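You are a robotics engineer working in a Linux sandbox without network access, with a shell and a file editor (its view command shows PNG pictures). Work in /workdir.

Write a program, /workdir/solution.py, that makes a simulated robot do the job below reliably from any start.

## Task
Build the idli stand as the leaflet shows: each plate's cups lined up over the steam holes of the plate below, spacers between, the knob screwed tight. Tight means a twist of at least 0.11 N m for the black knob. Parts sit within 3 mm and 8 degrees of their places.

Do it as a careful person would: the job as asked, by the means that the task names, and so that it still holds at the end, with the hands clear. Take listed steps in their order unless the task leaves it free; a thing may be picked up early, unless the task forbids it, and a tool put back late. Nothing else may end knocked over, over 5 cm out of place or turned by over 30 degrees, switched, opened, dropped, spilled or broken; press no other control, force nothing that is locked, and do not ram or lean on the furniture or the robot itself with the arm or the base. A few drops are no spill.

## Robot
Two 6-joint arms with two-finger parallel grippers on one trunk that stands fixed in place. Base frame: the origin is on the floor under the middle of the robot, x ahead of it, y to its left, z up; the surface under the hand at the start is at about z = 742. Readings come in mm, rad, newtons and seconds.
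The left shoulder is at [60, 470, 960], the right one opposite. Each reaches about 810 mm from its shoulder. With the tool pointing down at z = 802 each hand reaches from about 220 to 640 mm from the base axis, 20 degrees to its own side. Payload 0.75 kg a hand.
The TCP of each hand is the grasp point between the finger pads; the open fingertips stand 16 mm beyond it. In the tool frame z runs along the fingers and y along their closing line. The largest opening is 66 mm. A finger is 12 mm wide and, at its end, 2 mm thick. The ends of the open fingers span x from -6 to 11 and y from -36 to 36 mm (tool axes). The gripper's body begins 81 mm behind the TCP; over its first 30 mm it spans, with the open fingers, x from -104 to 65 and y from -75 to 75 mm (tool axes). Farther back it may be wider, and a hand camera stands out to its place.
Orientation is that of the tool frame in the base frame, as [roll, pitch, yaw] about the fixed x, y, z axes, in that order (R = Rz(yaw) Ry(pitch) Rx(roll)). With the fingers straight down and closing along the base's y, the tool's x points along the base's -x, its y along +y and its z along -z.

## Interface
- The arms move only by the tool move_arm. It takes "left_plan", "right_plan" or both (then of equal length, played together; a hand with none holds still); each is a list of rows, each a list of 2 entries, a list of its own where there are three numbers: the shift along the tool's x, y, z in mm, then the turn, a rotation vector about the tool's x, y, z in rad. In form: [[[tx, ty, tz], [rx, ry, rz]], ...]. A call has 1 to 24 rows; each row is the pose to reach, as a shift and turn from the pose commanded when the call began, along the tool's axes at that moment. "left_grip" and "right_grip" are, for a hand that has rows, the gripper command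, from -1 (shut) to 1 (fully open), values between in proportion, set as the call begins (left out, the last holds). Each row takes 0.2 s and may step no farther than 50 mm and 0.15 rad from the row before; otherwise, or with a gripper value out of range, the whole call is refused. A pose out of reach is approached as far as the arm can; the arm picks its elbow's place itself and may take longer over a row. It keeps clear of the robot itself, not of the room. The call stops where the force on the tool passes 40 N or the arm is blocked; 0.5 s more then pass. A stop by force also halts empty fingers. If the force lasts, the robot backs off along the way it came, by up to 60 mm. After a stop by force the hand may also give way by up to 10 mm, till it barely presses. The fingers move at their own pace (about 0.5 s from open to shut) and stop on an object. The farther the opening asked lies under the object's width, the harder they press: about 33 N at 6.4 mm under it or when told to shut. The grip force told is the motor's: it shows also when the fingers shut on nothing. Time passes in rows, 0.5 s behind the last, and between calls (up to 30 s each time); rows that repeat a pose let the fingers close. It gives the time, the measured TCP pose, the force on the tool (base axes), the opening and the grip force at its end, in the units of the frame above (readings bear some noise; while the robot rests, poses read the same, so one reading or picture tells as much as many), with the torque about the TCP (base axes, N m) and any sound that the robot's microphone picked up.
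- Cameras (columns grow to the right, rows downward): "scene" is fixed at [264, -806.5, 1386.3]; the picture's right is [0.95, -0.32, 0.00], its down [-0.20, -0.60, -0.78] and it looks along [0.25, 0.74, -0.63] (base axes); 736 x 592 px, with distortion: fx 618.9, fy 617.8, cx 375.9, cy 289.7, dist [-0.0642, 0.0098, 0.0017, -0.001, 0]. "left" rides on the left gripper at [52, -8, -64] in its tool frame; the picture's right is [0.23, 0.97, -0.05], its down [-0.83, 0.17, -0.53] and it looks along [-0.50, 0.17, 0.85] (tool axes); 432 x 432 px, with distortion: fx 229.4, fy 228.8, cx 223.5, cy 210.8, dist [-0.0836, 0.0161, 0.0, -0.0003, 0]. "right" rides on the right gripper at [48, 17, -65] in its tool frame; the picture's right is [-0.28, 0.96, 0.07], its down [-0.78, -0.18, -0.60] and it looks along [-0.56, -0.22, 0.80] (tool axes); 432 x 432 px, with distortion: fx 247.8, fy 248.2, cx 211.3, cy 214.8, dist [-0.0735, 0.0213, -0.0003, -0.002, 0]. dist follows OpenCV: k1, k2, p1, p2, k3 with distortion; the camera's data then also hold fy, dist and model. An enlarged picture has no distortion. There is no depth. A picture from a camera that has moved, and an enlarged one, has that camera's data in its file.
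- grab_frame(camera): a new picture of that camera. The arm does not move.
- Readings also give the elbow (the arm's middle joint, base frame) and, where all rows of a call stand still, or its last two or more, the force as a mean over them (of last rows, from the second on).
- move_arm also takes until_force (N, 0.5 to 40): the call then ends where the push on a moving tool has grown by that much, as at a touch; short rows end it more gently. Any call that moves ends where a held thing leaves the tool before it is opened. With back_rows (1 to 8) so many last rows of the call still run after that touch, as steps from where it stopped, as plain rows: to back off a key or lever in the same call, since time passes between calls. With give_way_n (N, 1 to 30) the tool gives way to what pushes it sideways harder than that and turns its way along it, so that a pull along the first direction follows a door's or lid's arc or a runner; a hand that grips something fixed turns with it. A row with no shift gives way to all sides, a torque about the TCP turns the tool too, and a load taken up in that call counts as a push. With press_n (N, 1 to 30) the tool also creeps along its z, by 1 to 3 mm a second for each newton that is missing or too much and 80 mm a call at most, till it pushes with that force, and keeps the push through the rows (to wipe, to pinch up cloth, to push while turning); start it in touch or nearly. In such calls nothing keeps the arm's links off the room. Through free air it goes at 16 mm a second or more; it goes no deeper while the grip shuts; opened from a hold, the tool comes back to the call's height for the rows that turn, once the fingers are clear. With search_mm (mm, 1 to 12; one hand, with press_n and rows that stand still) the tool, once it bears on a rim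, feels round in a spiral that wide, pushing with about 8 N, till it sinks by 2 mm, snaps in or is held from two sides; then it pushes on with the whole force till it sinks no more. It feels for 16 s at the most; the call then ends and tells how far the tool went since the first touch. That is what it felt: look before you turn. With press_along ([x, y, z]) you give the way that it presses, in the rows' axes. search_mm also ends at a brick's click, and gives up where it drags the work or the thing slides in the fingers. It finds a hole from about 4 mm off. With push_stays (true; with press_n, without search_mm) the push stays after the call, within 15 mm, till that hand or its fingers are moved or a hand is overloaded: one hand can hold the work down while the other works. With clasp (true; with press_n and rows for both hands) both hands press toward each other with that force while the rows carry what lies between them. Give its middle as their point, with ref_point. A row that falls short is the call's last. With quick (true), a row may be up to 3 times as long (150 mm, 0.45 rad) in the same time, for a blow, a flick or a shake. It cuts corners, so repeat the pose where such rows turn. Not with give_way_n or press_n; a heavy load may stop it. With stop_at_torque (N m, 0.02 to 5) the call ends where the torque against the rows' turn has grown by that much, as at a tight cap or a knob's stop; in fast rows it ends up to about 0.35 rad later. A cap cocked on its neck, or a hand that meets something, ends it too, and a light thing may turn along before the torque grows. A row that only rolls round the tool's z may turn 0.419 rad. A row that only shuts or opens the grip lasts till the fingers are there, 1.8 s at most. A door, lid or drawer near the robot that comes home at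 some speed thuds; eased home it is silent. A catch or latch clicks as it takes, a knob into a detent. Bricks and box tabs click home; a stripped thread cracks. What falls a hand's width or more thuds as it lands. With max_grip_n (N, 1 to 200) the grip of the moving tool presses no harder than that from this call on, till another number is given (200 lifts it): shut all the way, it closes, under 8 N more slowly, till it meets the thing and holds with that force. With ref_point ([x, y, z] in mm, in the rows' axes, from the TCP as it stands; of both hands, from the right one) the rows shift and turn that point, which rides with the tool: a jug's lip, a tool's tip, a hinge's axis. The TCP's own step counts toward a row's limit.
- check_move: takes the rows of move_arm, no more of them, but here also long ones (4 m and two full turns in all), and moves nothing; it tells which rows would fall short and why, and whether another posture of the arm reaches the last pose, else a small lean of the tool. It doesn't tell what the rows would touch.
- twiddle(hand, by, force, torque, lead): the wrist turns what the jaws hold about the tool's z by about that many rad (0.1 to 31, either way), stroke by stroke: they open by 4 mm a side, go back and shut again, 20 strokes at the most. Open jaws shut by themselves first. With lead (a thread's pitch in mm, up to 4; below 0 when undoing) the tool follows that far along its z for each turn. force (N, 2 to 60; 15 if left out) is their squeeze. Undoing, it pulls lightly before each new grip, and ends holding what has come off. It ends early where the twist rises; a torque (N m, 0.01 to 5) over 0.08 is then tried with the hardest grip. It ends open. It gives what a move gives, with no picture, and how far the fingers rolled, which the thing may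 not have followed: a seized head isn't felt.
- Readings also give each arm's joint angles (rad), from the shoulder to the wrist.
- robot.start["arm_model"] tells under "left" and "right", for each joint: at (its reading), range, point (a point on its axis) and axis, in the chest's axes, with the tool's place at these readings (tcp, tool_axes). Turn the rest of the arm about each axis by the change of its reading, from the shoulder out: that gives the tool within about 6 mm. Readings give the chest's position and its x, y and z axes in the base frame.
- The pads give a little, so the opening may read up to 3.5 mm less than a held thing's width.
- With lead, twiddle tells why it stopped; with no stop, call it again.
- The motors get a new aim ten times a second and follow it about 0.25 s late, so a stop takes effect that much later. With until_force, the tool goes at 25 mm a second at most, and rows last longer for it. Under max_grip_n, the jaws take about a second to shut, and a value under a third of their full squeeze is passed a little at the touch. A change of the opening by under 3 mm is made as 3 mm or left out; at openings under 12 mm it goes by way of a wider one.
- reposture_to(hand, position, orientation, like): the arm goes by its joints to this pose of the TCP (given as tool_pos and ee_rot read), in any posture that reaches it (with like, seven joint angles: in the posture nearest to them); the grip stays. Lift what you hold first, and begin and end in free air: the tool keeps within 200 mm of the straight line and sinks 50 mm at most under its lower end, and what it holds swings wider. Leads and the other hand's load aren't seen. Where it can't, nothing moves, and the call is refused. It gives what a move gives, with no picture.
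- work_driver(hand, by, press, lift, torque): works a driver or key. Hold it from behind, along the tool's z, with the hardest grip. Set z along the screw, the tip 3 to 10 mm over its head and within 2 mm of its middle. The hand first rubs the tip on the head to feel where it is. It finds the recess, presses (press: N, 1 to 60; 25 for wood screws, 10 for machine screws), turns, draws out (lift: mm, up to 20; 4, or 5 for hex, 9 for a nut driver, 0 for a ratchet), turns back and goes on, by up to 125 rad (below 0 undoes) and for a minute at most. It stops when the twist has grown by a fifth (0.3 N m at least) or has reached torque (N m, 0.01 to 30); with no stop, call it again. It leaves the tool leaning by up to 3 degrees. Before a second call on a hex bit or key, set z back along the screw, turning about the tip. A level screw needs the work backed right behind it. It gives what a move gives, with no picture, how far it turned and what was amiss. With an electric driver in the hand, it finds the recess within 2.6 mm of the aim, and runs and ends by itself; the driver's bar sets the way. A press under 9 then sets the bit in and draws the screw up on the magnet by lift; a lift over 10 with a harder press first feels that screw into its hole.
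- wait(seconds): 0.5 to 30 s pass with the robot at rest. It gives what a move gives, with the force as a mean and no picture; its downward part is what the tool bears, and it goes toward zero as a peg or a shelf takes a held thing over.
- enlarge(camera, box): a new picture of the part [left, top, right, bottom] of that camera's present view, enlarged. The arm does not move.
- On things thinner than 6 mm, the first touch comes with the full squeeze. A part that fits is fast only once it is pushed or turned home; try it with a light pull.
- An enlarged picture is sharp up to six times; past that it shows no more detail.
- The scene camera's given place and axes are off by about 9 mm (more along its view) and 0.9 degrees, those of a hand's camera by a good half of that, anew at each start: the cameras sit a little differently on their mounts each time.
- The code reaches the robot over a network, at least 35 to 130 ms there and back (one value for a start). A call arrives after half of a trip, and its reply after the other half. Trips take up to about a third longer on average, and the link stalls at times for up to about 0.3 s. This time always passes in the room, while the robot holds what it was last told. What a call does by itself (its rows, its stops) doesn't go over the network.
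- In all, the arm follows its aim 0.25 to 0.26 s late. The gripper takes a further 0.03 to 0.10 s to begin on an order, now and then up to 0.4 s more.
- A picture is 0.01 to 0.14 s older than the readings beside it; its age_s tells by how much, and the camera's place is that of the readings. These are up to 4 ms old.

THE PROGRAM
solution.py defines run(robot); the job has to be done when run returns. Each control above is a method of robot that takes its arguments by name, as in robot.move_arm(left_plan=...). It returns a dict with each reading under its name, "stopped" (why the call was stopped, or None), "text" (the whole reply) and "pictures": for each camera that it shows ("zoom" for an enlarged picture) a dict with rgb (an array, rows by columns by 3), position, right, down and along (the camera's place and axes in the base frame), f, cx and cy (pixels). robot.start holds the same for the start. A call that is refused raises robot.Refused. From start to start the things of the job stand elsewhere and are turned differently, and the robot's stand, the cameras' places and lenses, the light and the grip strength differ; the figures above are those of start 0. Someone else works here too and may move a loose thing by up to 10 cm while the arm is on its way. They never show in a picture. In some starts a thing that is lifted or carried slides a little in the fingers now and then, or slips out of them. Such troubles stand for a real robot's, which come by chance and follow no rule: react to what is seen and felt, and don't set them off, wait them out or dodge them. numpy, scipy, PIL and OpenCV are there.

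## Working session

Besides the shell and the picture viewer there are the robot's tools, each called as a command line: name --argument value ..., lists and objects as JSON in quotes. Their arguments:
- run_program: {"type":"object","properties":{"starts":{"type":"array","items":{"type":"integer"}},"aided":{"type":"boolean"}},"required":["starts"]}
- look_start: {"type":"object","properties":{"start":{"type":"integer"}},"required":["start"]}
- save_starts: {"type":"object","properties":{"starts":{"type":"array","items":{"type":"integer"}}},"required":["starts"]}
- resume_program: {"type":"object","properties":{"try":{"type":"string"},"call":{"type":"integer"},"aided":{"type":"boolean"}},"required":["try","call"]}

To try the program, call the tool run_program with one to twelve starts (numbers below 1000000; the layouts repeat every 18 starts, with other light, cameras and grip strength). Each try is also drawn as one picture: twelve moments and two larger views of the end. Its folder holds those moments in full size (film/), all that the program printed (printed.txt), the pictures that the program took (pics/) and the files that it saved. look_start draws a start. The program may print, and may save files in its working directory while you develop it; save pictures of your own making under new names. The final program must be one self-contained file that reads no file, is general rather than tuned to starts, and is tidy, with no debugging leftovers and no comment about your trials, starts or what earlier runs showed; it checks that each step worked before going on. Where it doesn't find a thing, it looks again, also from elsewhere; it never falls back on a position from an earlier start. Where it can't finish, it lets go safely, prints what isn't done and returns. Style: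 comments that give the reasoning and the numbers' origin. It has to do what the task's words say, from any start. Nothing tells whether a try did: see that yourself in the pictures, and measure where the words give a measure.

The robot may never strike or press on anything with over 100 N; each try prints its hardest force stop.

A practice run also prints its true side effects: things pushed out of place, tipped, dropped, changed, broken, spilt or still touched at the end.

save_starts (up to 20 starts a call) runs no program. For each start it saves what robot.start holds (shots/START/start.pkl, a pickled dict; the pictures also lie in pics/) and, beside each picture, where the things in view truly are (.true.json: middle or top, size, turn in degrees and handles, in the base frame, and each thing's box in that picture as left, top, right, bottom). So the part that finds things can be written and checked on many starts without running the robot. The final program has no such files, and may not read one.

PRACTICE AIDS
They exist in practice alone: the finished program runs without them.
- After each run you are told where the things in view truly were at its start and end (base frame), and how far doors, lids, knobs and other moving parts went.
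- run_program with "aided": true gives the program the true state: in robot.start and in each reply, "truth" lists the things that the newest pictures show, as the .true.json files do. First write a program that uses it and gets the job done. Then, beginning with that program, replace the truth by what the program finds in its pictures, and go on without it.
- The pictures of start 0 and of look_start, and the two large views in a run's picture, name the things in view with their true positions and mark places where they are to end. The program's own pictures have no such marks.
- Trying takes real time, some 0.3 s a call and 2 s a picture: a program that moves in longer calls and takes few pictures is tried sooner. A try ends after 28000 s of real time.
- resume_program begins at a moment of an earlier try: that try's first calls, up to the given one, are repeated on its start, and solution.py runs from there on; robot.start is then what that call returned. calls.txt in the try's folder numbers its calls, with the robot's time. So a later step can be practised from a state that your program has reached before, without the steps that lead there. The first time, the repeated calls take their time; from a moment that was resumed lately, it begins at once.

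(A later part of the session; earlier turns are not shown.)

```bash
cd /workdir && ls && wc -l src/* && cat src/80_job.py
```

```text
__pycache__
cache
dev
mk.sh
pics
runs
shots
solution.py
src
start0
   152 src/10_geom.py
   186 src/20_view.py
   266 src/30_parts.py
   365 src/40_arm.py
   362 src/50_table.py
   208 src/60_plan.py
   133 src/70_hand.py
   457 src/80_job.py
  2129 total


# ----------------------------------------------------------------- the job

# The task allows a plate 8 degrees, which are measured to 1. The top plate is held
# to less than those below it, so that one that has passed does not fail later.
MOST_TURN = np.radians([4.5, 6.5, 6.5])
# The task asks for 0.11 N m; the reading scatters by 0.02, friction by as much.
TIGHT = 0.18
# How far the last joint is turned each way; the controller stops it at 2.97 rad.
WRIST_LIMIT = 2.8
# Each attempt looks the table over anew and goes on from what it finds.
# The same trouble at the same stage is not tried more than a few times.
ATTEMPTS, REPEATS = 12, 4


class Job:
    def __init__(self, robot):
        self.robot = robot
        self.arms = [Arm(robot, hand) for hand in ("left", "right")]
        self.table = Table(self.arms)
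        self.planner = Planner(self.table)
        self.load, self.troubles, self.digs = None, Counter(), 0
        # Parts on the rod, and the knob's pose and twist there.
        self.count, self.knob, self.twist = 0, None, 0.0

    def seat(self):
        """The height at which the next part's underside comes to rest."""
        table = self.table
        if self.count == 0:
            return table.height + COLLAR_TOP * table.scale
        if ORDER[self.count] == "knob":
            return table.height + (ROD_TOP - KNOB_LEAD_IN) * table.scale
        return table.top_plate[2, 3] + (HUB_HEIGHT + (self.count % 2 == 0) * SPACER_HEIGHT) * table.scale

    def inspect(self, arm):
        """Counts the parts on the rod, from the top plate's height and from
        whether a spacer or the knob sits on it."""
        table, scale = self.table, self.table.scale
        near = table.stand.place + COLLAR_TOP * UP
        if table.top_plate is not None:
            near[2] = table.top_plate[2, 3]
        evidence = 0.0
        for turn in (0.0, 0.8, -0.8):
            table.hover(arm, near, turn)
            plate = find_plate(arm.look(near, PLATE_RADIUS + 12), near, scale, 15)
            frame = table.examine(arm, "foot", near, 15) if plate is None else plate
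            if frame is None or lean(frame) > (LEVEL if plate is None else 0.08):
                continue
            count = 0 if plate is None else 2 * round(table.tier(plate)) - 1
            if not 0 <= count < len(ORDER):
                continue
            table.stand.place[:2], table.top_plate, self.count = frame[:2, 3], plate, count
            if plate is None:
                return
            hub = apply(plate, HUB_HEIGHT * scale * UP)
            if ORDER[count] == "knob":
                self.knob, agreement = knob_on_hub(arm.look(hub + 16 * UP, 30), hub, scale)
                evidence += 2 * (agreement - 0.38)
            else:
                evidence += spacer_evidence(arm.look(hub + 8 * UP, 22), hub, scale)
            if abs(evidence) > 0.25:
                self.count += int(evidence > 0)
                return
        raise Trouble("the stand cannot be made out where it was")

    def find_tip(self, arm):
        """The middle of the rod's top, where sight lines from three sides meet."""
        table = self.table
        tip = table.stand.place + ROD_TOP * table.scale * UP
        lines = []
        for turn in (0.0, 0.8, -0.8, -0.4, 0.4):
            table.hover(arm, tip, turn)
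            view = arm.look(tip - 8 * UP, 18)
            frame, agreement = best_fit(view, "rod", [pose(np.eye(3), tip)], table.scale, [9, 9, 0, 0, 0, 0], 4)
            if agreement > 0.35:
                sight = unit(frame[:3, 3] - view.eye)
                across = np.eye(3) - np.outer(sight, sight)
                lines.append(np.c_[across, across @ frame[:3, 3]])
            for three in itertools.combinations(lines, 3):
                system = np.vstack(three)
                point = np.linalg.lstsq(system[:, :3], system[:, 3], rcond=None)[0]
                if np.abs(system @ np.r_[point, -1]).max() < 0.6 and length(point - tip) < 4:
                    return point
        raise Trouble("the rod's tip cannot be made out")

    def turn_errors(self, arm):
        """(agreement, angle) for the plates on the rod, from the top: how far each is
        from lining up with the one below, as the parked arm sees it from the side."""
        table, errors = self.table, []
        table.park(arm)
        view = arm.look((table.top_plate[:3, 3] + table.stand.place + COLLAR_TOP * UP) / 2, PLATE_RADIUS + 20)
        above, _ = best_fit(view, "plate", [table.top_plate], table.scale, [9, 9, 2, 0.01, 0.01, 0.01], 4)
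        for _ in range((self.count - 1) // 2):
            below, agreement = find_covered(view, above, table.scale)
            errors.append((agreement, abs(wrap(bearing(above[:, 0]) - bearing(below[:, 0]) - THIRD / 2, THIRD))))
            above = below
        return errors

    def lined_up(self):
        """How many parts lie below the first plate whose cups miss the steam holes.
        In doubt the other arm looks too, and the clearer sight counts."""
        if self.count < 3:
            return self.count
        near, far = sorted(self.arms, key=lambda arm: length(arm.tool[:3, 3] - self.table.stand.place))
        errors = self.turn_errors(far)
        if any(agreement < 0.35 or angle > most for (agreement, angle), most in zip(errors, MOST_TURN)):
            errors = list(map(max, errors, self.turn_errors(near)))
        return min((2 * (len(errors) - depth) for depth, (agreement, angle) in enumerate(errors)
                    if agreement > 0.3 and angle > MOST_TURN[depth]), default=self.count)

    def pick(self, arm, part, tool):
        """Takes a part, after a last look from close by whether it is still there."""
        table, kind = self.table, part.kind
        grip = inverse(part.frame) @ tool
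        if kind == "foot" and not any(each.fallen for each in table.parts + [part]):
            self.inspect(arm)
        table.park(table.other(arm))
        table.travel(arm, shifted(part.frame @ grip, (80 if kind == "foot" else 45) * UP), APPROACH_OPENING[kind])
        if kind != "foot":
            seen = track(arm, kind, part.frame, table.scale, held=False)
            if seen is None and not (kind in SMALL and part.fallen):
                self.planner.failed_grips.append(tool)
                raise Trouble(f"a {kind} is not seen where it was")
            part.frame = part.frame if seen is None else seen
        tool = part.frame @ grip
        arm.settle(shifted(tool, (55 if kind == "foot" else 20) * UP), across=2, upright=5)
        arm.lower(tool, step=3.5)
        if not arm.is_at(tool):
            self.planner.failed_grips.append(tool)
            raise Trouble(f"the hand does not get to a {kind}")
        arm.grip(0)
        self.load = Load(table, arm, part)
        arm.rise(20, pace=5)
        self.load.check()

    def deliver(self, target):
        self.load.carry(target)
        self.load.check()
        self.load.set_down(target)
        self.load = None

    def turn_over(self, arm, level, before, after):
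        """Slips a finger under a plate's rim, pinches it and rolls it right side up."""
        table, ahead = self.table, unit(level[:3, 2] * [1, 1, 0])
        table.park(table.other(arm))
        table.travel(arm, shifted(level, 140 * UP), FULL_OPENING)
        arm.roll_to(before)
        arm.go(shifted(before, 45 * UP - 18 * ahead))
        arm.settle(shifted(before, 15 * UP - 18 * ahead), across=2, upright=5, angle=0.02)
        for back in range(18, -1, -3):
            arm.lower(shifted(before, -back * ahead))
            arm.settle(shifted(before, -back * ahead), across=1.5)
        if arm.is_at(before):
            arm.grip(0)
        if 1.5 < arm.opening < 20:
            # Half way round, the plate reaches 110 mm below the fingertips.
            arm.rise(130, pace=8)
            arm.roll_to(after)
            arm.go(shifted(after, 75 * UP), pace=10)
            arm.lower(shifted(after, 8 * UP), step=4)
        else:
            self.planner.failed_grips.append(before)
        arm.grip(FULL_OPENING)
        arm.go(nudged(arm.tool, [0, 0, -50, 0, 0, 0]), shifted(arm.tool, 135 * UP), pace=10)
        arm.roll_to(level)

    def move(self, part, spots):
        """Puts a part, or the stand, on one of `spots`, and returns the arm that did.
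        An overturned plate is only turned over where it lies."""
        planner, overturned = self.planner, part.kind == "plate" and lean(part.frame) > np.pi / 2
        plan = planner.grip_on_rim(part) if overturned else planner.to_table(part, planner.holds(part), spots)
        if plan is None:
            if part is not self.table.stand:
                self.uncover(part.middle)
            raise Trouble(f"no arm can move the {part.kind} from where it is")
        if overturned:
            self.turn_over(*plan)
        else:
            self.pick(plan[0], part, plan[1])
            self.deliver(plan[2])
        return plan[0]

    def uncover(self, place):
        """Parts the stand from what lies too close to it to be seen or taken."""
        table = self.table
        gap = length((place - table.stand.place)[:2])
        on_top = table.top_plate is not None and gap < PLATE_RADIUS and place[2] > table.top_plate[2, 3] - 6
        if on_top and self.count % 2:
            self.take_off()
        elif gap < 170:
            self.arrange(self.planner.site(shun=place))

    def dig(self):
        """A lost small part may have rolled in under the lowest plate or, less
        likely, bounced in between two: the one is laid bare first, then the other."""
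        self.digs += 1
        if self.digs % 2:
            self.uncover(self.table.stand.place)
        else:
            for _ in range(self.count - 1):
                self.take_off()

    def arrange(self, site):
        """Clears a site and puts the stand there."""
        table = self.table
        for part in table.parts:
            if self.planner.in_the_way(part, site) and not part.fallen:
                self.move(part, self.planner.free_spots(part, site))
        if length(site - table.stand.place[:2]) > 0:
            self.inspect(self.move(table.stand, [site]))

    def tidy(self):
        """Looks the table over, and stands up what has fallen, from the top down."""
        table = self.table
        for _ in range(6):
            table.scan(self.count)
            fallen = [table.stand] if table.stand.propped else [part for part in table.parts if part.fallen]
            if not fallen:
                return
            part = max(fallen, key=lambda part: part.middle[2])
            self.move(part, self.planner.free_spots(part, table.stand.place[:2]))
        raise Trouble("a part does not stay upright")

    def watch_stand(self, arm):
        """Returns a test of whether the stand's edges still lie where they now
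        do in the picture of a parked arm."""
        table = self.table
        kind, frame = ("plate", table.top_plate) if self.count else ("foot", table.stand.frame)
        aim = frame[:3, 3].copy(), RADIUS[kind] + 15
        view = arm.look(*aim)
        outline = outline_of(kind, frame, view, table.scale)
        frame, agreement = view.fit(outline, frame, [9, 9, 2, 0.01, 0.01, 0.01], 4)
        return lambda: arm.look(*aim).agreement(apply(frame, outline)) > 0.5 * agreement - 0.05

    def choose(self, kind):
        """The nearest part of a kind, and the way to take it to the rod's top."""
        table = self.table
        yaws = ANY_YAW
        if kind == "plate" and self.count:
            yaws = bearing(table.top_plate[:, 0]) + THIRD * np.array([0.5, 1.5, 2.5])
        targets = [pose(rot_z(yaw), table.stand.place + ROD_TOP * table.scale * UP) for yaw in yaws]
        parts = sorted((part for part in table.parts if part.kind == kind),
                       key=lambda part: length(part.place - table.stand.place))
        if not parts:
            if kind in SMALL:
                self.dig()
            raise Trouble(f"no {kind} is to be seen")
        for _ in range(3):
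            for part in parts:
                plan = self.planner.transfer(part, self.planner.holds(part), targets, onto_stand=True)
                if plan is not None:
                    return (part,) + plan
            self.move(parts[0], self.planner.free_spots(parts[0], table.stand.place[:2]))
        raise Trouble(f"no arm can take a {kind} to the rod")

    def add(self, kind):
        """Puts the next part on the rod."""
        table, before = self.table, self.count
        part, arm, tool, target = self.choose(kind)
        self.inspect(arm)
        if self.count != before:
            raise Trouble("the rod does not hold what it should")
        tip = self.find_tip(arm)
        unmoved = self.watch_stand(table.other(arm))
        self.pick(arm, part, tool)
        load, yaw, way = self.load, bearing(target[:, 0]), tip[2] - self.seat()
        turn_matters = kind == "plate" and before > 0
        if turn_matters:
            yaw += wrap(bearing(table.top_plate[:, 0]) + THIRD / 2 - yaw, THIRD)
        target = pose(rot_z(yaw), tip - load.mouth)
        load.thread(target, unmoved)
        # From here on the rod keeps the part, whatever happens.
        self.load, self.count = None, before + 1
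        table.parts.remove(part)
        if kind == "plate":
            table.top_plate = shifted(target, -way * UP)
        load.slide_down(target, way, turn_matters)
        self.inspect(arm)
        if self.count != before + 1:
            raise Trouble(f"the {kind} is not seen on the rod")

    def take_on_rod(self, arm, tool, opening):
        """Brings the open fingers down along the rod to `tool`."""
        table = self.table
        above = table.height + (ROD_TOP + KNOB_HEIGHT) * table.scale - apply(tool, TIP)[2]
        table.park(table.other(arm))
        table.travel(arm, shifted(tool, (above + 25) * UP), opening)
        arm.settle(shifted(tool, above * UP), upright=5, angle=0.02)
        arm.lower(shifted(tool, 8 * UP), step=6)
        arm.lower(tool, step=3)
        if not arm.is_at(tool):
            raise Trouble("the hand does not get down the rod")

    def take_off(self):
        """Lifts the top plate or spacer off the rod and puts it on the table."""
        table, kind = self.table, ORDER[self.count - 1]
        part = Part(kind, shifted(table.top_plate, (kind == "spacer") * HUB_HEIGHT * table.scale * UP))
        plan = self.planner.to_table(part, self.planner.holds(part),
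                                     self.planner.free_spots(part, table.stand.place[:2]))
        if plan is None:
            raise Trouble(f"no arm can take the {kind} off the rod")
        arm, tool, target = plan
        self.take_on_rod(arm, tool, APPROACH_OPENING[kind])
        arm.grip(0)
        load, tool = Load(table, arm, part), arm.tool
        for lift in np.arange(8, table.height + ROD_TOP * table.scale + 25 - part.place[2], 8):
            arm.settle(shifted(tool, lift * UP), across=1.5, upright=5)
        self.load, self.count = load, self.count - 1
        table.parts.append(part)
        if kind == "plate":
            table.top_plate = shifted(table.top_plate, -TIER * table.scale * UP) if self.count else None
        load.check()
        self.deliver(target)
        self.inspect(arm)

    @staticmethod
    def wind_back(arm):
        """Opens and rolls back by whole lobes, as far as the last joint goes."""
        arm.balance()
        arm.grip(50)
        arm.roll(-LOBE * ((arm.chain.joints(arm.command)[5] + WRIST_LIMIT) // LOBE), 0.35)

    @staticmethod
    def tighten(arm):
        """Turns the knob on in small steps until it is tight, and returns the
        twist reached. The table's friction alone holds the stand against only
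        0.13 N m, so the hand bears down; above 20 N the pads would slide off."""
        arm.roll(-0.08, 0.1)
        arm.roll(0.08, 0.03)
        friction = (arm.twist() + arm.twist()) / 2
        arm.grip(0)
        twists = [0.0]
        for force in (12, 17):
            arm.bear_down(force)
            # Past its seat the knob takes 0.4 N m for each rad: 0.025 a step.
            for _ in range(12):
                arm.roll(0.06, 0.03)
                twists.append(arm.twist() - friction)
                if min(twists[-2:]) > TIGHT:
                    return min(twists[-2:])
            if np.mean(twists[-4:]) < TIGHT / 2:
                break
        return min(twists[-2:])

    def screw(self):
        """Runs the knob down, about five turns, in strokes of the last joint.
        Lets go early if the hand strays from the knob's head."""
        table, axis = self.table, TIP * [0, 1, 1]
        # The fingers go on two lobes, with the wrist's axis on the rod's.
        arm, tool = self.planner.grip_on_rod(Part("knob", self.knob), tilts=[0.0], point=axis)
        self.take_on_rod(arm, tool, 50)
        resists = False
        for _ in range(10):
            strayed = apply(arm.tool, axis) - apply(table.top_plate, HUB_HEIGHT * table.scale * UP)
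            if length(strayed[:2]) > 8 or not 4 < strayed[2] < 20 or lean(arm.tool) < np.pi - 0.05:
                break
            if resists:
                self.twist, resists = self.tighten(arm), False
                if self.twist > TIGHT:
                    break
            else:
                arm.grip(0)
                if not 20 < arm.opening < 34:
                    raise Trouble("the knob is not between the fingers")
                # Unless the hand follows the knob down, the thread lifts the stand.
                arm.bear_down(5)
                stroke = WRIST_LIMIT - arm.chain.joints(arm.command)[5]
                resists = bool(arm.roll(stroke, 0.12, stop_at_torque=0.08)["stopped"])
            self.wind_back(arm)
            upright = pointing_down(bearing(arm.tool[:, 1]) - np.pi / 2)
            arm.settle(pose(upright, tool[:3, 3]), axis, across=1.5, upright=2.5, angle=0.02)
        arm.balance()
        arm.grip(50)
        arm.rise(45)
        self.inspect(arm)
        # The stop at a torque has left the command known only to some mm.
        arm.reposture(arm.tool)

    def knob_gap(self):
        return self.knob[2, 3] - apply(self.table.top_plate, HUB_HEIGHT * self.table.scale * UP)[2]

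    def build(self):
        table = self.table
        if not table.calibrated:
            table.calibrate()
        self.tidy()
        self.inspect(table.nearest_arm(table.stand.place))
        self.arrange(self.planner.site())
        for _ in range(2 * len(ORDER)):
            if self.count < len(ORDER):
                for _ in range(self.count - self.lined_up()):
                    self.take_off()
                self.add(ORDER[self.count])
        for _ in range(4):
            if self.count == len(ORDER) and self.twist <= TIGHT:
                self.screw()
        if self.count < len(ORDER) or self.twist <= TIGHT or self.knob_gap() > 3.5:
            raise Trouble("the knob is not screwed home")
        if self.lined_up() < self.count:
            raise Trouble("a plate has turned under the knob")

    def put_back(self):
        """Sets what is still in the hand down near where it was taken."""
        load, self.load = self.load, None
        if load is None:
            return
        arm, part = load.arm, load.part
        self.table.lost_at = arm.tool[:2, 3]
        if 3 < arm.opening < APPROACH_OPENING[part.kind] - 3:
            spots = [part.place[:2]]
            if part.kind != "foot":
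                spots = self.planner.free_spots(part, self.table.stand.place[:2]) + spots
            arm.rise(30)
            part.frame = load.frame
            plan = self.planner.to_table(part, [(0.0, arm, arm.tool)], spots)
            target = pose(part.frame[:3, :3], self.table.resting(part.kind, spots[-1])) if plan is None else plan[2]
            load.carry(target)
            load.set_down(target)

    def withdraw(self):
        """Lets go and takes both hands out of the way, straight up at first."""
        for arm in self.arms:
            if arm.opening < 28:
                arm.grip(arm.opening + 16)
            if arm.tool[2, 3] < self.table.height + ROD_TOP + 40:
                arm.rise(40)
            self.table.park(arm)
            arm.reposture(arm.tool)

    def attempt(self, step):
        """Whether a step works. A ValueError is a fit that came to nothing."""
        try:
            step()
        except (Trouble, self.robot.Refused, ValueError) as trouble:
            print(f"Trouble: {trouble}.")
            self.troubles[self.count, str(trouble)] += 1
            return False
        return True

    def not_done(self):
        if self.count < len(ORDER):
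            return "still to go on the rod: " + ", ".join(ORDER[self.count:]) + "; the knob is not tight"
        return "the knob is not known to be tight"


def run(robot):
    job = Job(robot)
    for _ in range(ATTEMPTS):
        built = job.attempt(job.build)
        job.attempt(job.put_back)
        clear = any(job.attempt(job.withdraw) for _ in range(3))
        if not clear:
            print("Not done: the hands are not clear.")
        if built or not clear or max(job.troubles.values()) >= REPEATS:
            break
    print("The stand is built and its knob is tight." if built else f"Not done: {job.not_done()}.")
```

```bash
cd /workdir && cat src/40_arm.py
```

```text
# -------------------------------------------------------------------- arms

FULL_OPENING = 66.0
PICTURE_SIDE = 432
# A wall may stand beside the robot's platform, which is wider than this to each side.
FREE_WIDTH = 570.0
# Shoulder and elbow, from their readings after slow moves: how far (rad) the
# commands stay above the joints while these sink, how far for each mm of the
# wrist's reach while they lift, and their stiffness in N mm per rad.
SINKING_LEAD, LIFTING_LEAD, STIFFNESS = np.array([0.009, 0.004]), np.array([6.8e-5, 2.6e-5]), 230e3


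class Trouble(Exception):
    """A step did not work; the hands let go and the table is looked over anew."""


def tool_at(place, yaw, tilt, point=TIP):
    axes = pointing_down(yaw, tilt)
    return pose(axes, place - axes @ point)


def camera_pose(picture):
    axes = np.column_stack([picture["right"], picture["down"], picture["along"]])
    return pose(Rotation.from_matrix(axes).as_matrix(), picture["position"])


class Arm:
    """One arm and its camera, in true poses. The readings are off mainly by
    the joints' zero errors, which `Survey` measures and stores here."""

    def __init__(self, robot, hand):
        self.robot, self.hand = robot, hand
        self.side = 1 if hand == "left" else -1
        self.chain = Chain(robot.start, hand)
        self.zero_errors, self.base = np.zeros(6), np.eye(4)
        self.lens = robot.start["pictures"][hand]
        self.read(robot.start)
        self.given_mount = inverse(self.reading) @ camera_pose(self.lens)
        self.mount = self.given_mount
        self.command = self.reading

    def read(self, reply):
        self.reading = pose(Rotation.from_euler("xyz", reply[self.hand + "_ee_rot"]).as_matrix(),
                            reply[self.hand + "_tool_pos"])
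        self.opening = reply[self.hand + "_gripper_width"]
        # In free air the upward force reads 6 N at most.
        self.pressing = reply[self.hand + "_ft_force"][2] > 20
        return reply

    def true_pose(self, reading):
        return self.base @ self.chain.forward(self.chain.joints(reading) + self.zero_errors)

    def joints_for(self, tool):
        return self.chain.joints(inverse(self.base) @ tool, 0.25) - self.zero_errors

    def slack(self, tool):
        return self.chain.slack(self.joints_for(tool))

    @property
    def tool(self):
        return self.true_pose(self.reading)

    @property
    def camera(self):
        return self.tool @ self.mount

    def outward(self, point):
        return bearing(point[:2] - self.chain.shoulder[:2])

    def rows(self, commands):
        steps = [inverse(self.command) @ command for command in commands]
        return [[step[:3, 3].tolist(), rotvec(step).tolist()] for step in steps]

    def send(self, commands, opening=None, **options):
        """Plays commanded poses, 24 rows to a call."""
        if opening is not None:
            options[self.hand + "_grip"] = float(np.clip(2 * opening / FULL_OPENING - 1, -1, 1))
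        for first in range(0, len(commands), 24):
            batch = commands[first:first + 24]
            options[self.hand + "_plan"] = self.rows(batch)
            reply = self.read(self.robot.move_arm(**options))
            self.command = batch[-1]
            reason = reply["stopped"] or "out of reach" in reply["text"] and "out of reach"
            if reason:
                self.command = self.reading
                if "stop_at_torque" in options and "torque" in reason:
                    break
                raise Trouble(f"the {self.hand} arm did not finish a move ({reason})")
        return reply

    def reaches(self, tool):
        """Whether the controller lets the hand come down to a pose."""
        commands = [self.chain.forward(self.joints_for(shifted(tool, lift * UP))) for lift in (200, 0)]
        reply = self.robot.check_move(**{self.hand + "_plan": self.rows(commands)})
        return "fall short" not in reply["text"]

    def reposture(self, tool):
        """Goes to a pose in free air, after which the command is known exactly."""
        self.command = self.chain.forward(self.joints_for(tool))
        mirror = np.array([-self.side, 1, 1, -self.side, 1, -self.side])
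        self.read(self.robot.reposture_to(
            hand=self.hand, position=self.command[:3, 3].tolist(),
            orientation=Rotation.from_matrix(self.command[:3, :3]).as_euler("xyz").tolist(),
            like=np.insert(mirror * self.joints_for(tool), 2, 0).tolist()))

    def path(self, start, end, pace):
        """Rows along a straight line, `pace` mm each. The turn about the
        vertical goes the way that the joints allow and keeps a load level."""
        first, last = self.chain.joints(start), self.chain.joints(end)
        rough = (last - first) @ [1, 0, 0, 0, 0, -1]
        yaw = rough + wrap(bearing(end[:, 1]) - bearing(start[:, 1]) - rough)
        rest = rotvec(start[:3, :3].T @ rot_z(-yaw) @ end[:3, :3])
        shift = end[:3, 3] - start[:3, 3]
        rows = int(max(length(shift) / pace, (abs(yaw) + length(rest)) / 0.1)) + 1
        return [pose(rot_z(t * yaw) @ start[:3, :3] @ rot(t * rest), start[:3, 3] + t * shift)
                for t in np.arange(1, rows + 1) / rows]

    def go(self, *goals, pace=25.0, opening=None):
        """Moves through true poses, open loop: the hand ends 2 to 25 mm low."""
        rows = [self.command]
        for goal in goals:
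            rows += self.path(rows[-1], self.chain.forward(self.joints_for(goal)), pace)
        self.send(rows[1:] + rows[-1:], opening)

    def friction_band(self):
        """Shoulder and elbow stick while their commands lead them by an angle
        between these two; the arm's weight shifts the band with the reach."""
        reach = length((apply(self.reading, -self.chain.hand * UP) - self.chain.shoulder)[:2])
        return -reach * LIFTING_LEAD, -SINKING_LEAD

    def past_friction(self, goal, point=TIP):
        """The command that takes `point` of the tool to where a true pose close by
        has it. Reversing the shoulder or elbow is good to only 3 mm, so the hand
        leans by up to 0.012 rad where that lets both of them go on sinking."""
        now, pivot = self.chain.joints(self.reading), apply(goal, point)
        leaned = rot(rot_z(now[0]) @ [0, 0.012, 0]) @ goal[:3, :3]
        shares = np.linspace(-1, 1, 21)[:, None]
        changes = (1 - shares) * self.joints_for(goal) - now \
            + shares * self.joints_for(pose(leaned, pivot - leaned @ point))
        change = changes[np.argmin(np.maximum(-changes[:, 1:3], 0).sum(axis=1) + 0.002 * np.abs(shares[:, 0]))]
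        lead = self.chain.joints(self.command) - now
        for joint, lifting, sinking in zip((1, 2), *self.friction_band()):
            if change[joint] > 0.002:
                lead[joint] = max(lead[joint], sinking)
            elif change[joint] < -0.002:
                lead[joint] = min(lead[joint], lifting)
        return self.chain.forward(now + change + lead)

    def trim(self, goal, point):
        self.send(self.path(self.command, self.past_friction(goal, point), 15))

    def rise(self, height, pace=10.0):
        """Straight up. With the shoulder still stuck, the elbow alone would
        first drag the hand 7 mm sideways."""
        start = self.past_friction(shifted(self.tool, 3 * UP))
        self.send(self.path(self.command, start, 30)
                  + self.path(start, shifted(start, (height - 3) * UP), pace))

    def lower(self, goal, point=TIP, step=2.0):
        """Straight down in short steps, which keep `point` within 0.5 mm of its
        line. If something bears the hand (with some 5 N) before it is there,
        takes the push off again and returns False."""
        for _ in range(80):
            gap = apply(goal, point) - apply(self.tool, point)
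            if gap[2] > -0.8:
                return True
            if self.reading[2, 3] - self.command[2, 3] > 6 or self.pressing:
                break
            self.trim(shifted(self.tool, np.r_[np.clip(0.5 * gap[:2], -1, 1), max(gap[2], -step)]), point)
        self.send(self.path(self.command, shifted(self.reading, 6 * UP), 15))
        return False

    def strained(self):
        """Whether the hand presses, or the shoulder is led by 0.03 rad (15 N) more than free air takes."""
        lifting, sinking = np.array(self.friction_band())[:, 0]
        lead = self.chain.joints(self.command)[1] - self.chain.joints(self.reading)[1]
        return self.pressing or not lifting - 0.03 < lead < sinking + 0.03

    def is_at(self, goal):
        """Whether the fingertips have come down to within 4 mm of a pose, or past it."""
        gap = apply(self.tool, TIP) - apply(goal, TIP)
        return length(np.r_[gap[:2], max(gap[2], 0)]) < 4

    def settle(self, goal, point=TIP, across=1.0, upright=3.0, angle=0.03):
        """Trims the command until `point` of the tool is where `goal` has it, to within
        `across` mm sideways and `upright` mm in height, or until something holds it."""
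        for _ in range(12):
            tool = self.tool
            gap = apply(goal, point) - apply(tool, point)
            turn = rotvec(goal[:3, :3] @ tool[:3, :3].T)
            if length(gap[:2]) < across and abs(gap[2]) < upright and length(turn) < angle or self.strained():
                return
            turned = rot(0.7 * turn * (length(turn) > angle / 2)) @ tool[:3, :3]
            self.trim(pose(turned, apply(tool, point) + 0.7 * gap - turned @ point), point)

    def grip(self, opening, **options):
        self.send([self.command] * 4, opening, **options)

    def roll(self, angle, pace, **options):
        """Turns the last joint alone; clockwise seen from above is positive."""
        turns = np.linspace(0, angle, int(abs(angle) / pace) + 2)[1:]
        return self.send([self.command @ pose(rot_z(turn), np.zeros(3)) for turn in turns], **options)

    def roll_to(self, tool):
        """Rolls into the axes of a pose above or below this one."""
        joints = self.joints_for(pose(tool[:3, :3], self.tool[:3, 3]))
        self.roll(joints[5] - self.chain.joints(self.command)[5], 0.12)

    def lead_by(self, leads):
        self.send([self.chain.forward(self.chain.joints(self.reading) + np.r_[0, leads, 0, 0, 0])])

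    def bear_down(self, force):
        """Pushes down with about `force` N. Leading shoulder and elbow each by
        its own lever keeps the push vertical."""
        lever = length((self.reading[:3, 3] - self.chain.shoulder)[:2])
        upper = self.chain.upper * np.sin(self.chain.joints(self.reading)[1] + self.chain.crank)
        self.lead_by(force * np.array([lever, lever - upper]) / STIFFNESS - SINKING_LEAD)

    def balance(self):
        """Neither pushes nor lifts. At the edge of the friction band the hand would creep as it rolls."""
        self.lead_by(np.mean(self.friction_band(), axis=0))

    def twist(self):
        """The last joint's torque in N m, its own friction included."""
        return -self.reading[:3, 2] @ self.robot.wait(seconds=1.0)[self.hand + "_moment"]

    def look(self, point=None, radius=0.0):
        """The whole picture, or the part within `radius` mm of a point."""
        box = np.array([0, 0, PICTURE_SIDE, PICTURE_SIDE])
        if point is not None:
            local = apply(inverse(self.camera), point)
            flat = local[:2] / max(local[2], 1.0)
            k1, k2 = self.lens.get("dist", (0, 0))[:2]
            spread = min(flat @ flat, 2.0)
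            middle = self.lens["f"] * flat * (1 + k1 * spread + k2 * spread**2) \
                + [self.lens["cx"], self.lens["cy"]]
            # Enlarging is sharp up to six times, which is 36 px each way.
            half = np.clip(self.lens["f"] * radius * length(local) / max(local[2], 1.0)**2,
                           36, PICTURE_SIDE / 2)
            middle = np.clip(middle, half, PICTURE_SIDE - half)
            box = np.rint(np.r_[middle - half, middle + half]).astype(int)
        picture = self.robot.enlarge(camera=self.hand, box=box.tolist())["pictures"]["zoom"]
        return View(picture, self.camera)

    def hides(self, view, pixels):
        """Which pixels the fingers, taken as wedges with 3 mm to spare, cover."""
        mask = np.zeros(view.light.shape, np.float32)
        wedge = np.array([[x, y, z] for xs, ys, z in (((-4, 12), (-3, 5), 19), ((-30, 28), (-3, 30), -45),
                                                      ((-80,), (-3, 30), -80))
                          for x in xs for y in ys]) + [0, self.opening / 2, 0]
        for side in (-1, 1):
            corners = view.pixels(apply(self.tool, wedge * [1, side, 1]))
            cv2.fillConvexPoly(mask, cv2.convexHull(corners.astype(np.int32)), 1.0)
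        return view.sample(mask, pixels) > 0

    def viewpoint(self, target, height, turn, tilt):
        """A tool pose at `height` that shows `target` clear of the fingers,
        from `turn` rad off the arm's direction."""
        tool = pose(pointing_down(self.outward(target) + turn, tilt), height * UP)
        camera = tool @ self.mount
        sight = camera[:3, :3] @ [0, -0.25, 1]
        return shifted(tool, target - camera[:3, 3] - sight * (target[2] - camera[2, 3]) / sight[2])

    def shape(self, opening):
        """Points on the hand's outside, from the data sheet and pictures of it."""
        fingers = [[x, side * (opening / 2 + y), z] for side in (-1, 1)
                   for xs, ys, z in (((-2, 4, 10), (2,), 16), ((-7, 4, 14), (8,), 0), ((-18, 0, 20), (2, 16), -25),
                                     ((-30, -15, 0, 15, 30), (2, 15, 28), -55)) for x in xs for y in ys]
        rail = [[x, y, -80] for x in np.linspace(-30, 25, 5) for y in np.linspace(-77, 77, 11)]
        bracket = [[x, y, z] for x, z in ((-50, -110), (-70, -105), (-87, -100), (-104, -98), (-118, -125))
                   for y in (-25, -8, 8, 25)]
        wrist = [[x, y, z] for x in (-38, 30) for y in (-30, 30) for z in (-130, -170, -210)]
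        camera = self.mount[:3, 3] + [[x, y, 0] for x in (-8, 4, 16) for y in (-14, 0, 14)]
        return np.vstack([fingers, rail, bracket, wrist, camera])

    def cramped(self, tool):
        """By about how many mm a viewpoint is out of reach, or out of the air that
        is known to be free. With the hand nearer than 200 mm to the shoulder, the
        elbow would stick out behind the robot."""
        width = np.abs(apply(tool, self.shape(FULL_OPENING))[:, 1]).max()
        return max(0, 1000 * (0.1 - self.slack(tool)), width - FREE_WIDTH, 180 - tool[0, 3], tool[0, 3] - 600,
                   200 - length(tool[:2, 3] - self.chain.shoulder[:2]))


class Survey:
    """Self-calibration. Plates seen from many postures, and the fingertips,
    give each arm's joint zero errors and camera mount, the set's size and the
    table's height, all to some tenths of a millimetre."""

    # Doubt about an arm's six joint zeros, its camera's place and axes (the
    # robot's data sheet) and its base.
    ARM_DOUBT = np.r_[[0.05] * 6, [7.0] * 3, [0.02] * 3, [2.0] * 3, [0.01] * 2]

    def __init__(self, arms):
        self.arms = arms
        self.scale, self.table = 0.96, 742.0
        self.plates, self.sightings, self.tips = [], [], []
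        self.good_sightings = Counter()

    def add_fingertips(self, arm):
        for side in (-1, 1):
            tip = TIP + [0, side * arm.opening / 2, 0]
            view = arm.look(apply(arm.tool, tip), 22)
            # Fitted in the camera's axes: it may move across the picture only.
            frame = pose(view.camera[:3, :3], apply(arm.tool, tip))
            frame, agreement = view.fit(fingertip_outline(side) @ arm.mount[:3, :3], frame,
                                        [10, 10, 0, 0, 0, 0.02], 15)
            if agreement > 0.6:
                self.tips.append((arm, tip, view.rays(view.pixels(frame[:3, 3]))))

    def add_plate(self, arm, view, plate, number):
        if number == len(self.plates):
            self.plates.append([plate[0, 3], plate[1, 3], bearing(plate[:, 0])])
        seen = inverse(view.camera) @ plate
        seen[:3, 3] /= self.scale
        self.sightings.append((arm, arm.chain.joints(arm.reading), seen, number))

    def _adopt(self, x):
        for arm, part in zip(self.arms, x[:34].reshape(2, 17)):
            shoulder = pose(np.eye(3), arm.chain.shoulder)
            arm.zero_errors = part[:6]
            arm.base = nudged(shoulder, np.r_[part[12:], 0]) @ inverse(shoulder)
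            arm.mount = nudged(arm.given_mount, part[6:12])
        self.scale, self.table = x[34:36]
        self.plates = list(x[36:].reshape(-1, 3))

    def _misfits(self):
        """In units of the scatter: 0.25 mm and 0.002 rad for a sighting."""
        rows = []
        for arm, q, seen, number in self.sightings:
            x, y, yaw = self.plates[number]
            plate = arm.base @ arm.chain.forward(q + arm.zero_errors) @ arm.mount \
                @ pose(seen[:3, :3], seen[:3, 3] * self.scale)
            place = plate[:3, 3] - [x, y, self.table + CUP_DEPTH * self.scale]
            rows += [place / 0.25,
                     np.r_[plate[:2, 2], wrap(bearing(plate[:, 0]) - yaw, 2 * np.pi / 3)] / 0.002]
        for arm, tip, ray in self.tips:
            local = apply(inverse(arm.mount), tip)
            rows.append((local - ray * local[2]) / 0.2)
        return np.array(rows)

    def solve(self):
        """Stray sightings, as of a plate that has been moved, get little weight."""
        count = 3 * len(self.plates)
        doubt = np.r_[self.ARM_DOUBT, self.ARM_DOUBT, 0.05, 15.0, [100, 100, 1] * len(self.plates)]
        expected = np.r_[np.zeros(34), 0.96, 742.0, np.reshape(self.plates, count)]
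        x, weight = expected, 1.0

        def misfit(x):
            self._adopt(x)
            return np.r_[(weight * self._misfits()).ravel(), (x - expected) / doubt]

        for limit in (20, 5, 3, 3):
            x = least_squares(misfit, x, x_scale=doubt, max_nfev=5, ftol=1e-3).x
            self._adopt(x)
            sizes = length(self._misfits())
            weight = 1 / np.sqrt(1 + (sizes[:, None] / limit)**2)
        self.good_sightings = Counter(sighting[0] for sighting, size in zip(self.sightings, sizes[::2])
                                      if size < 4)

    def sound(self):
        """Ten sightings give 60 numbers for an arm's 17 unknowns."""
        return all(self.good_sightings[arm] >= 10 for arm in self.arms)
```

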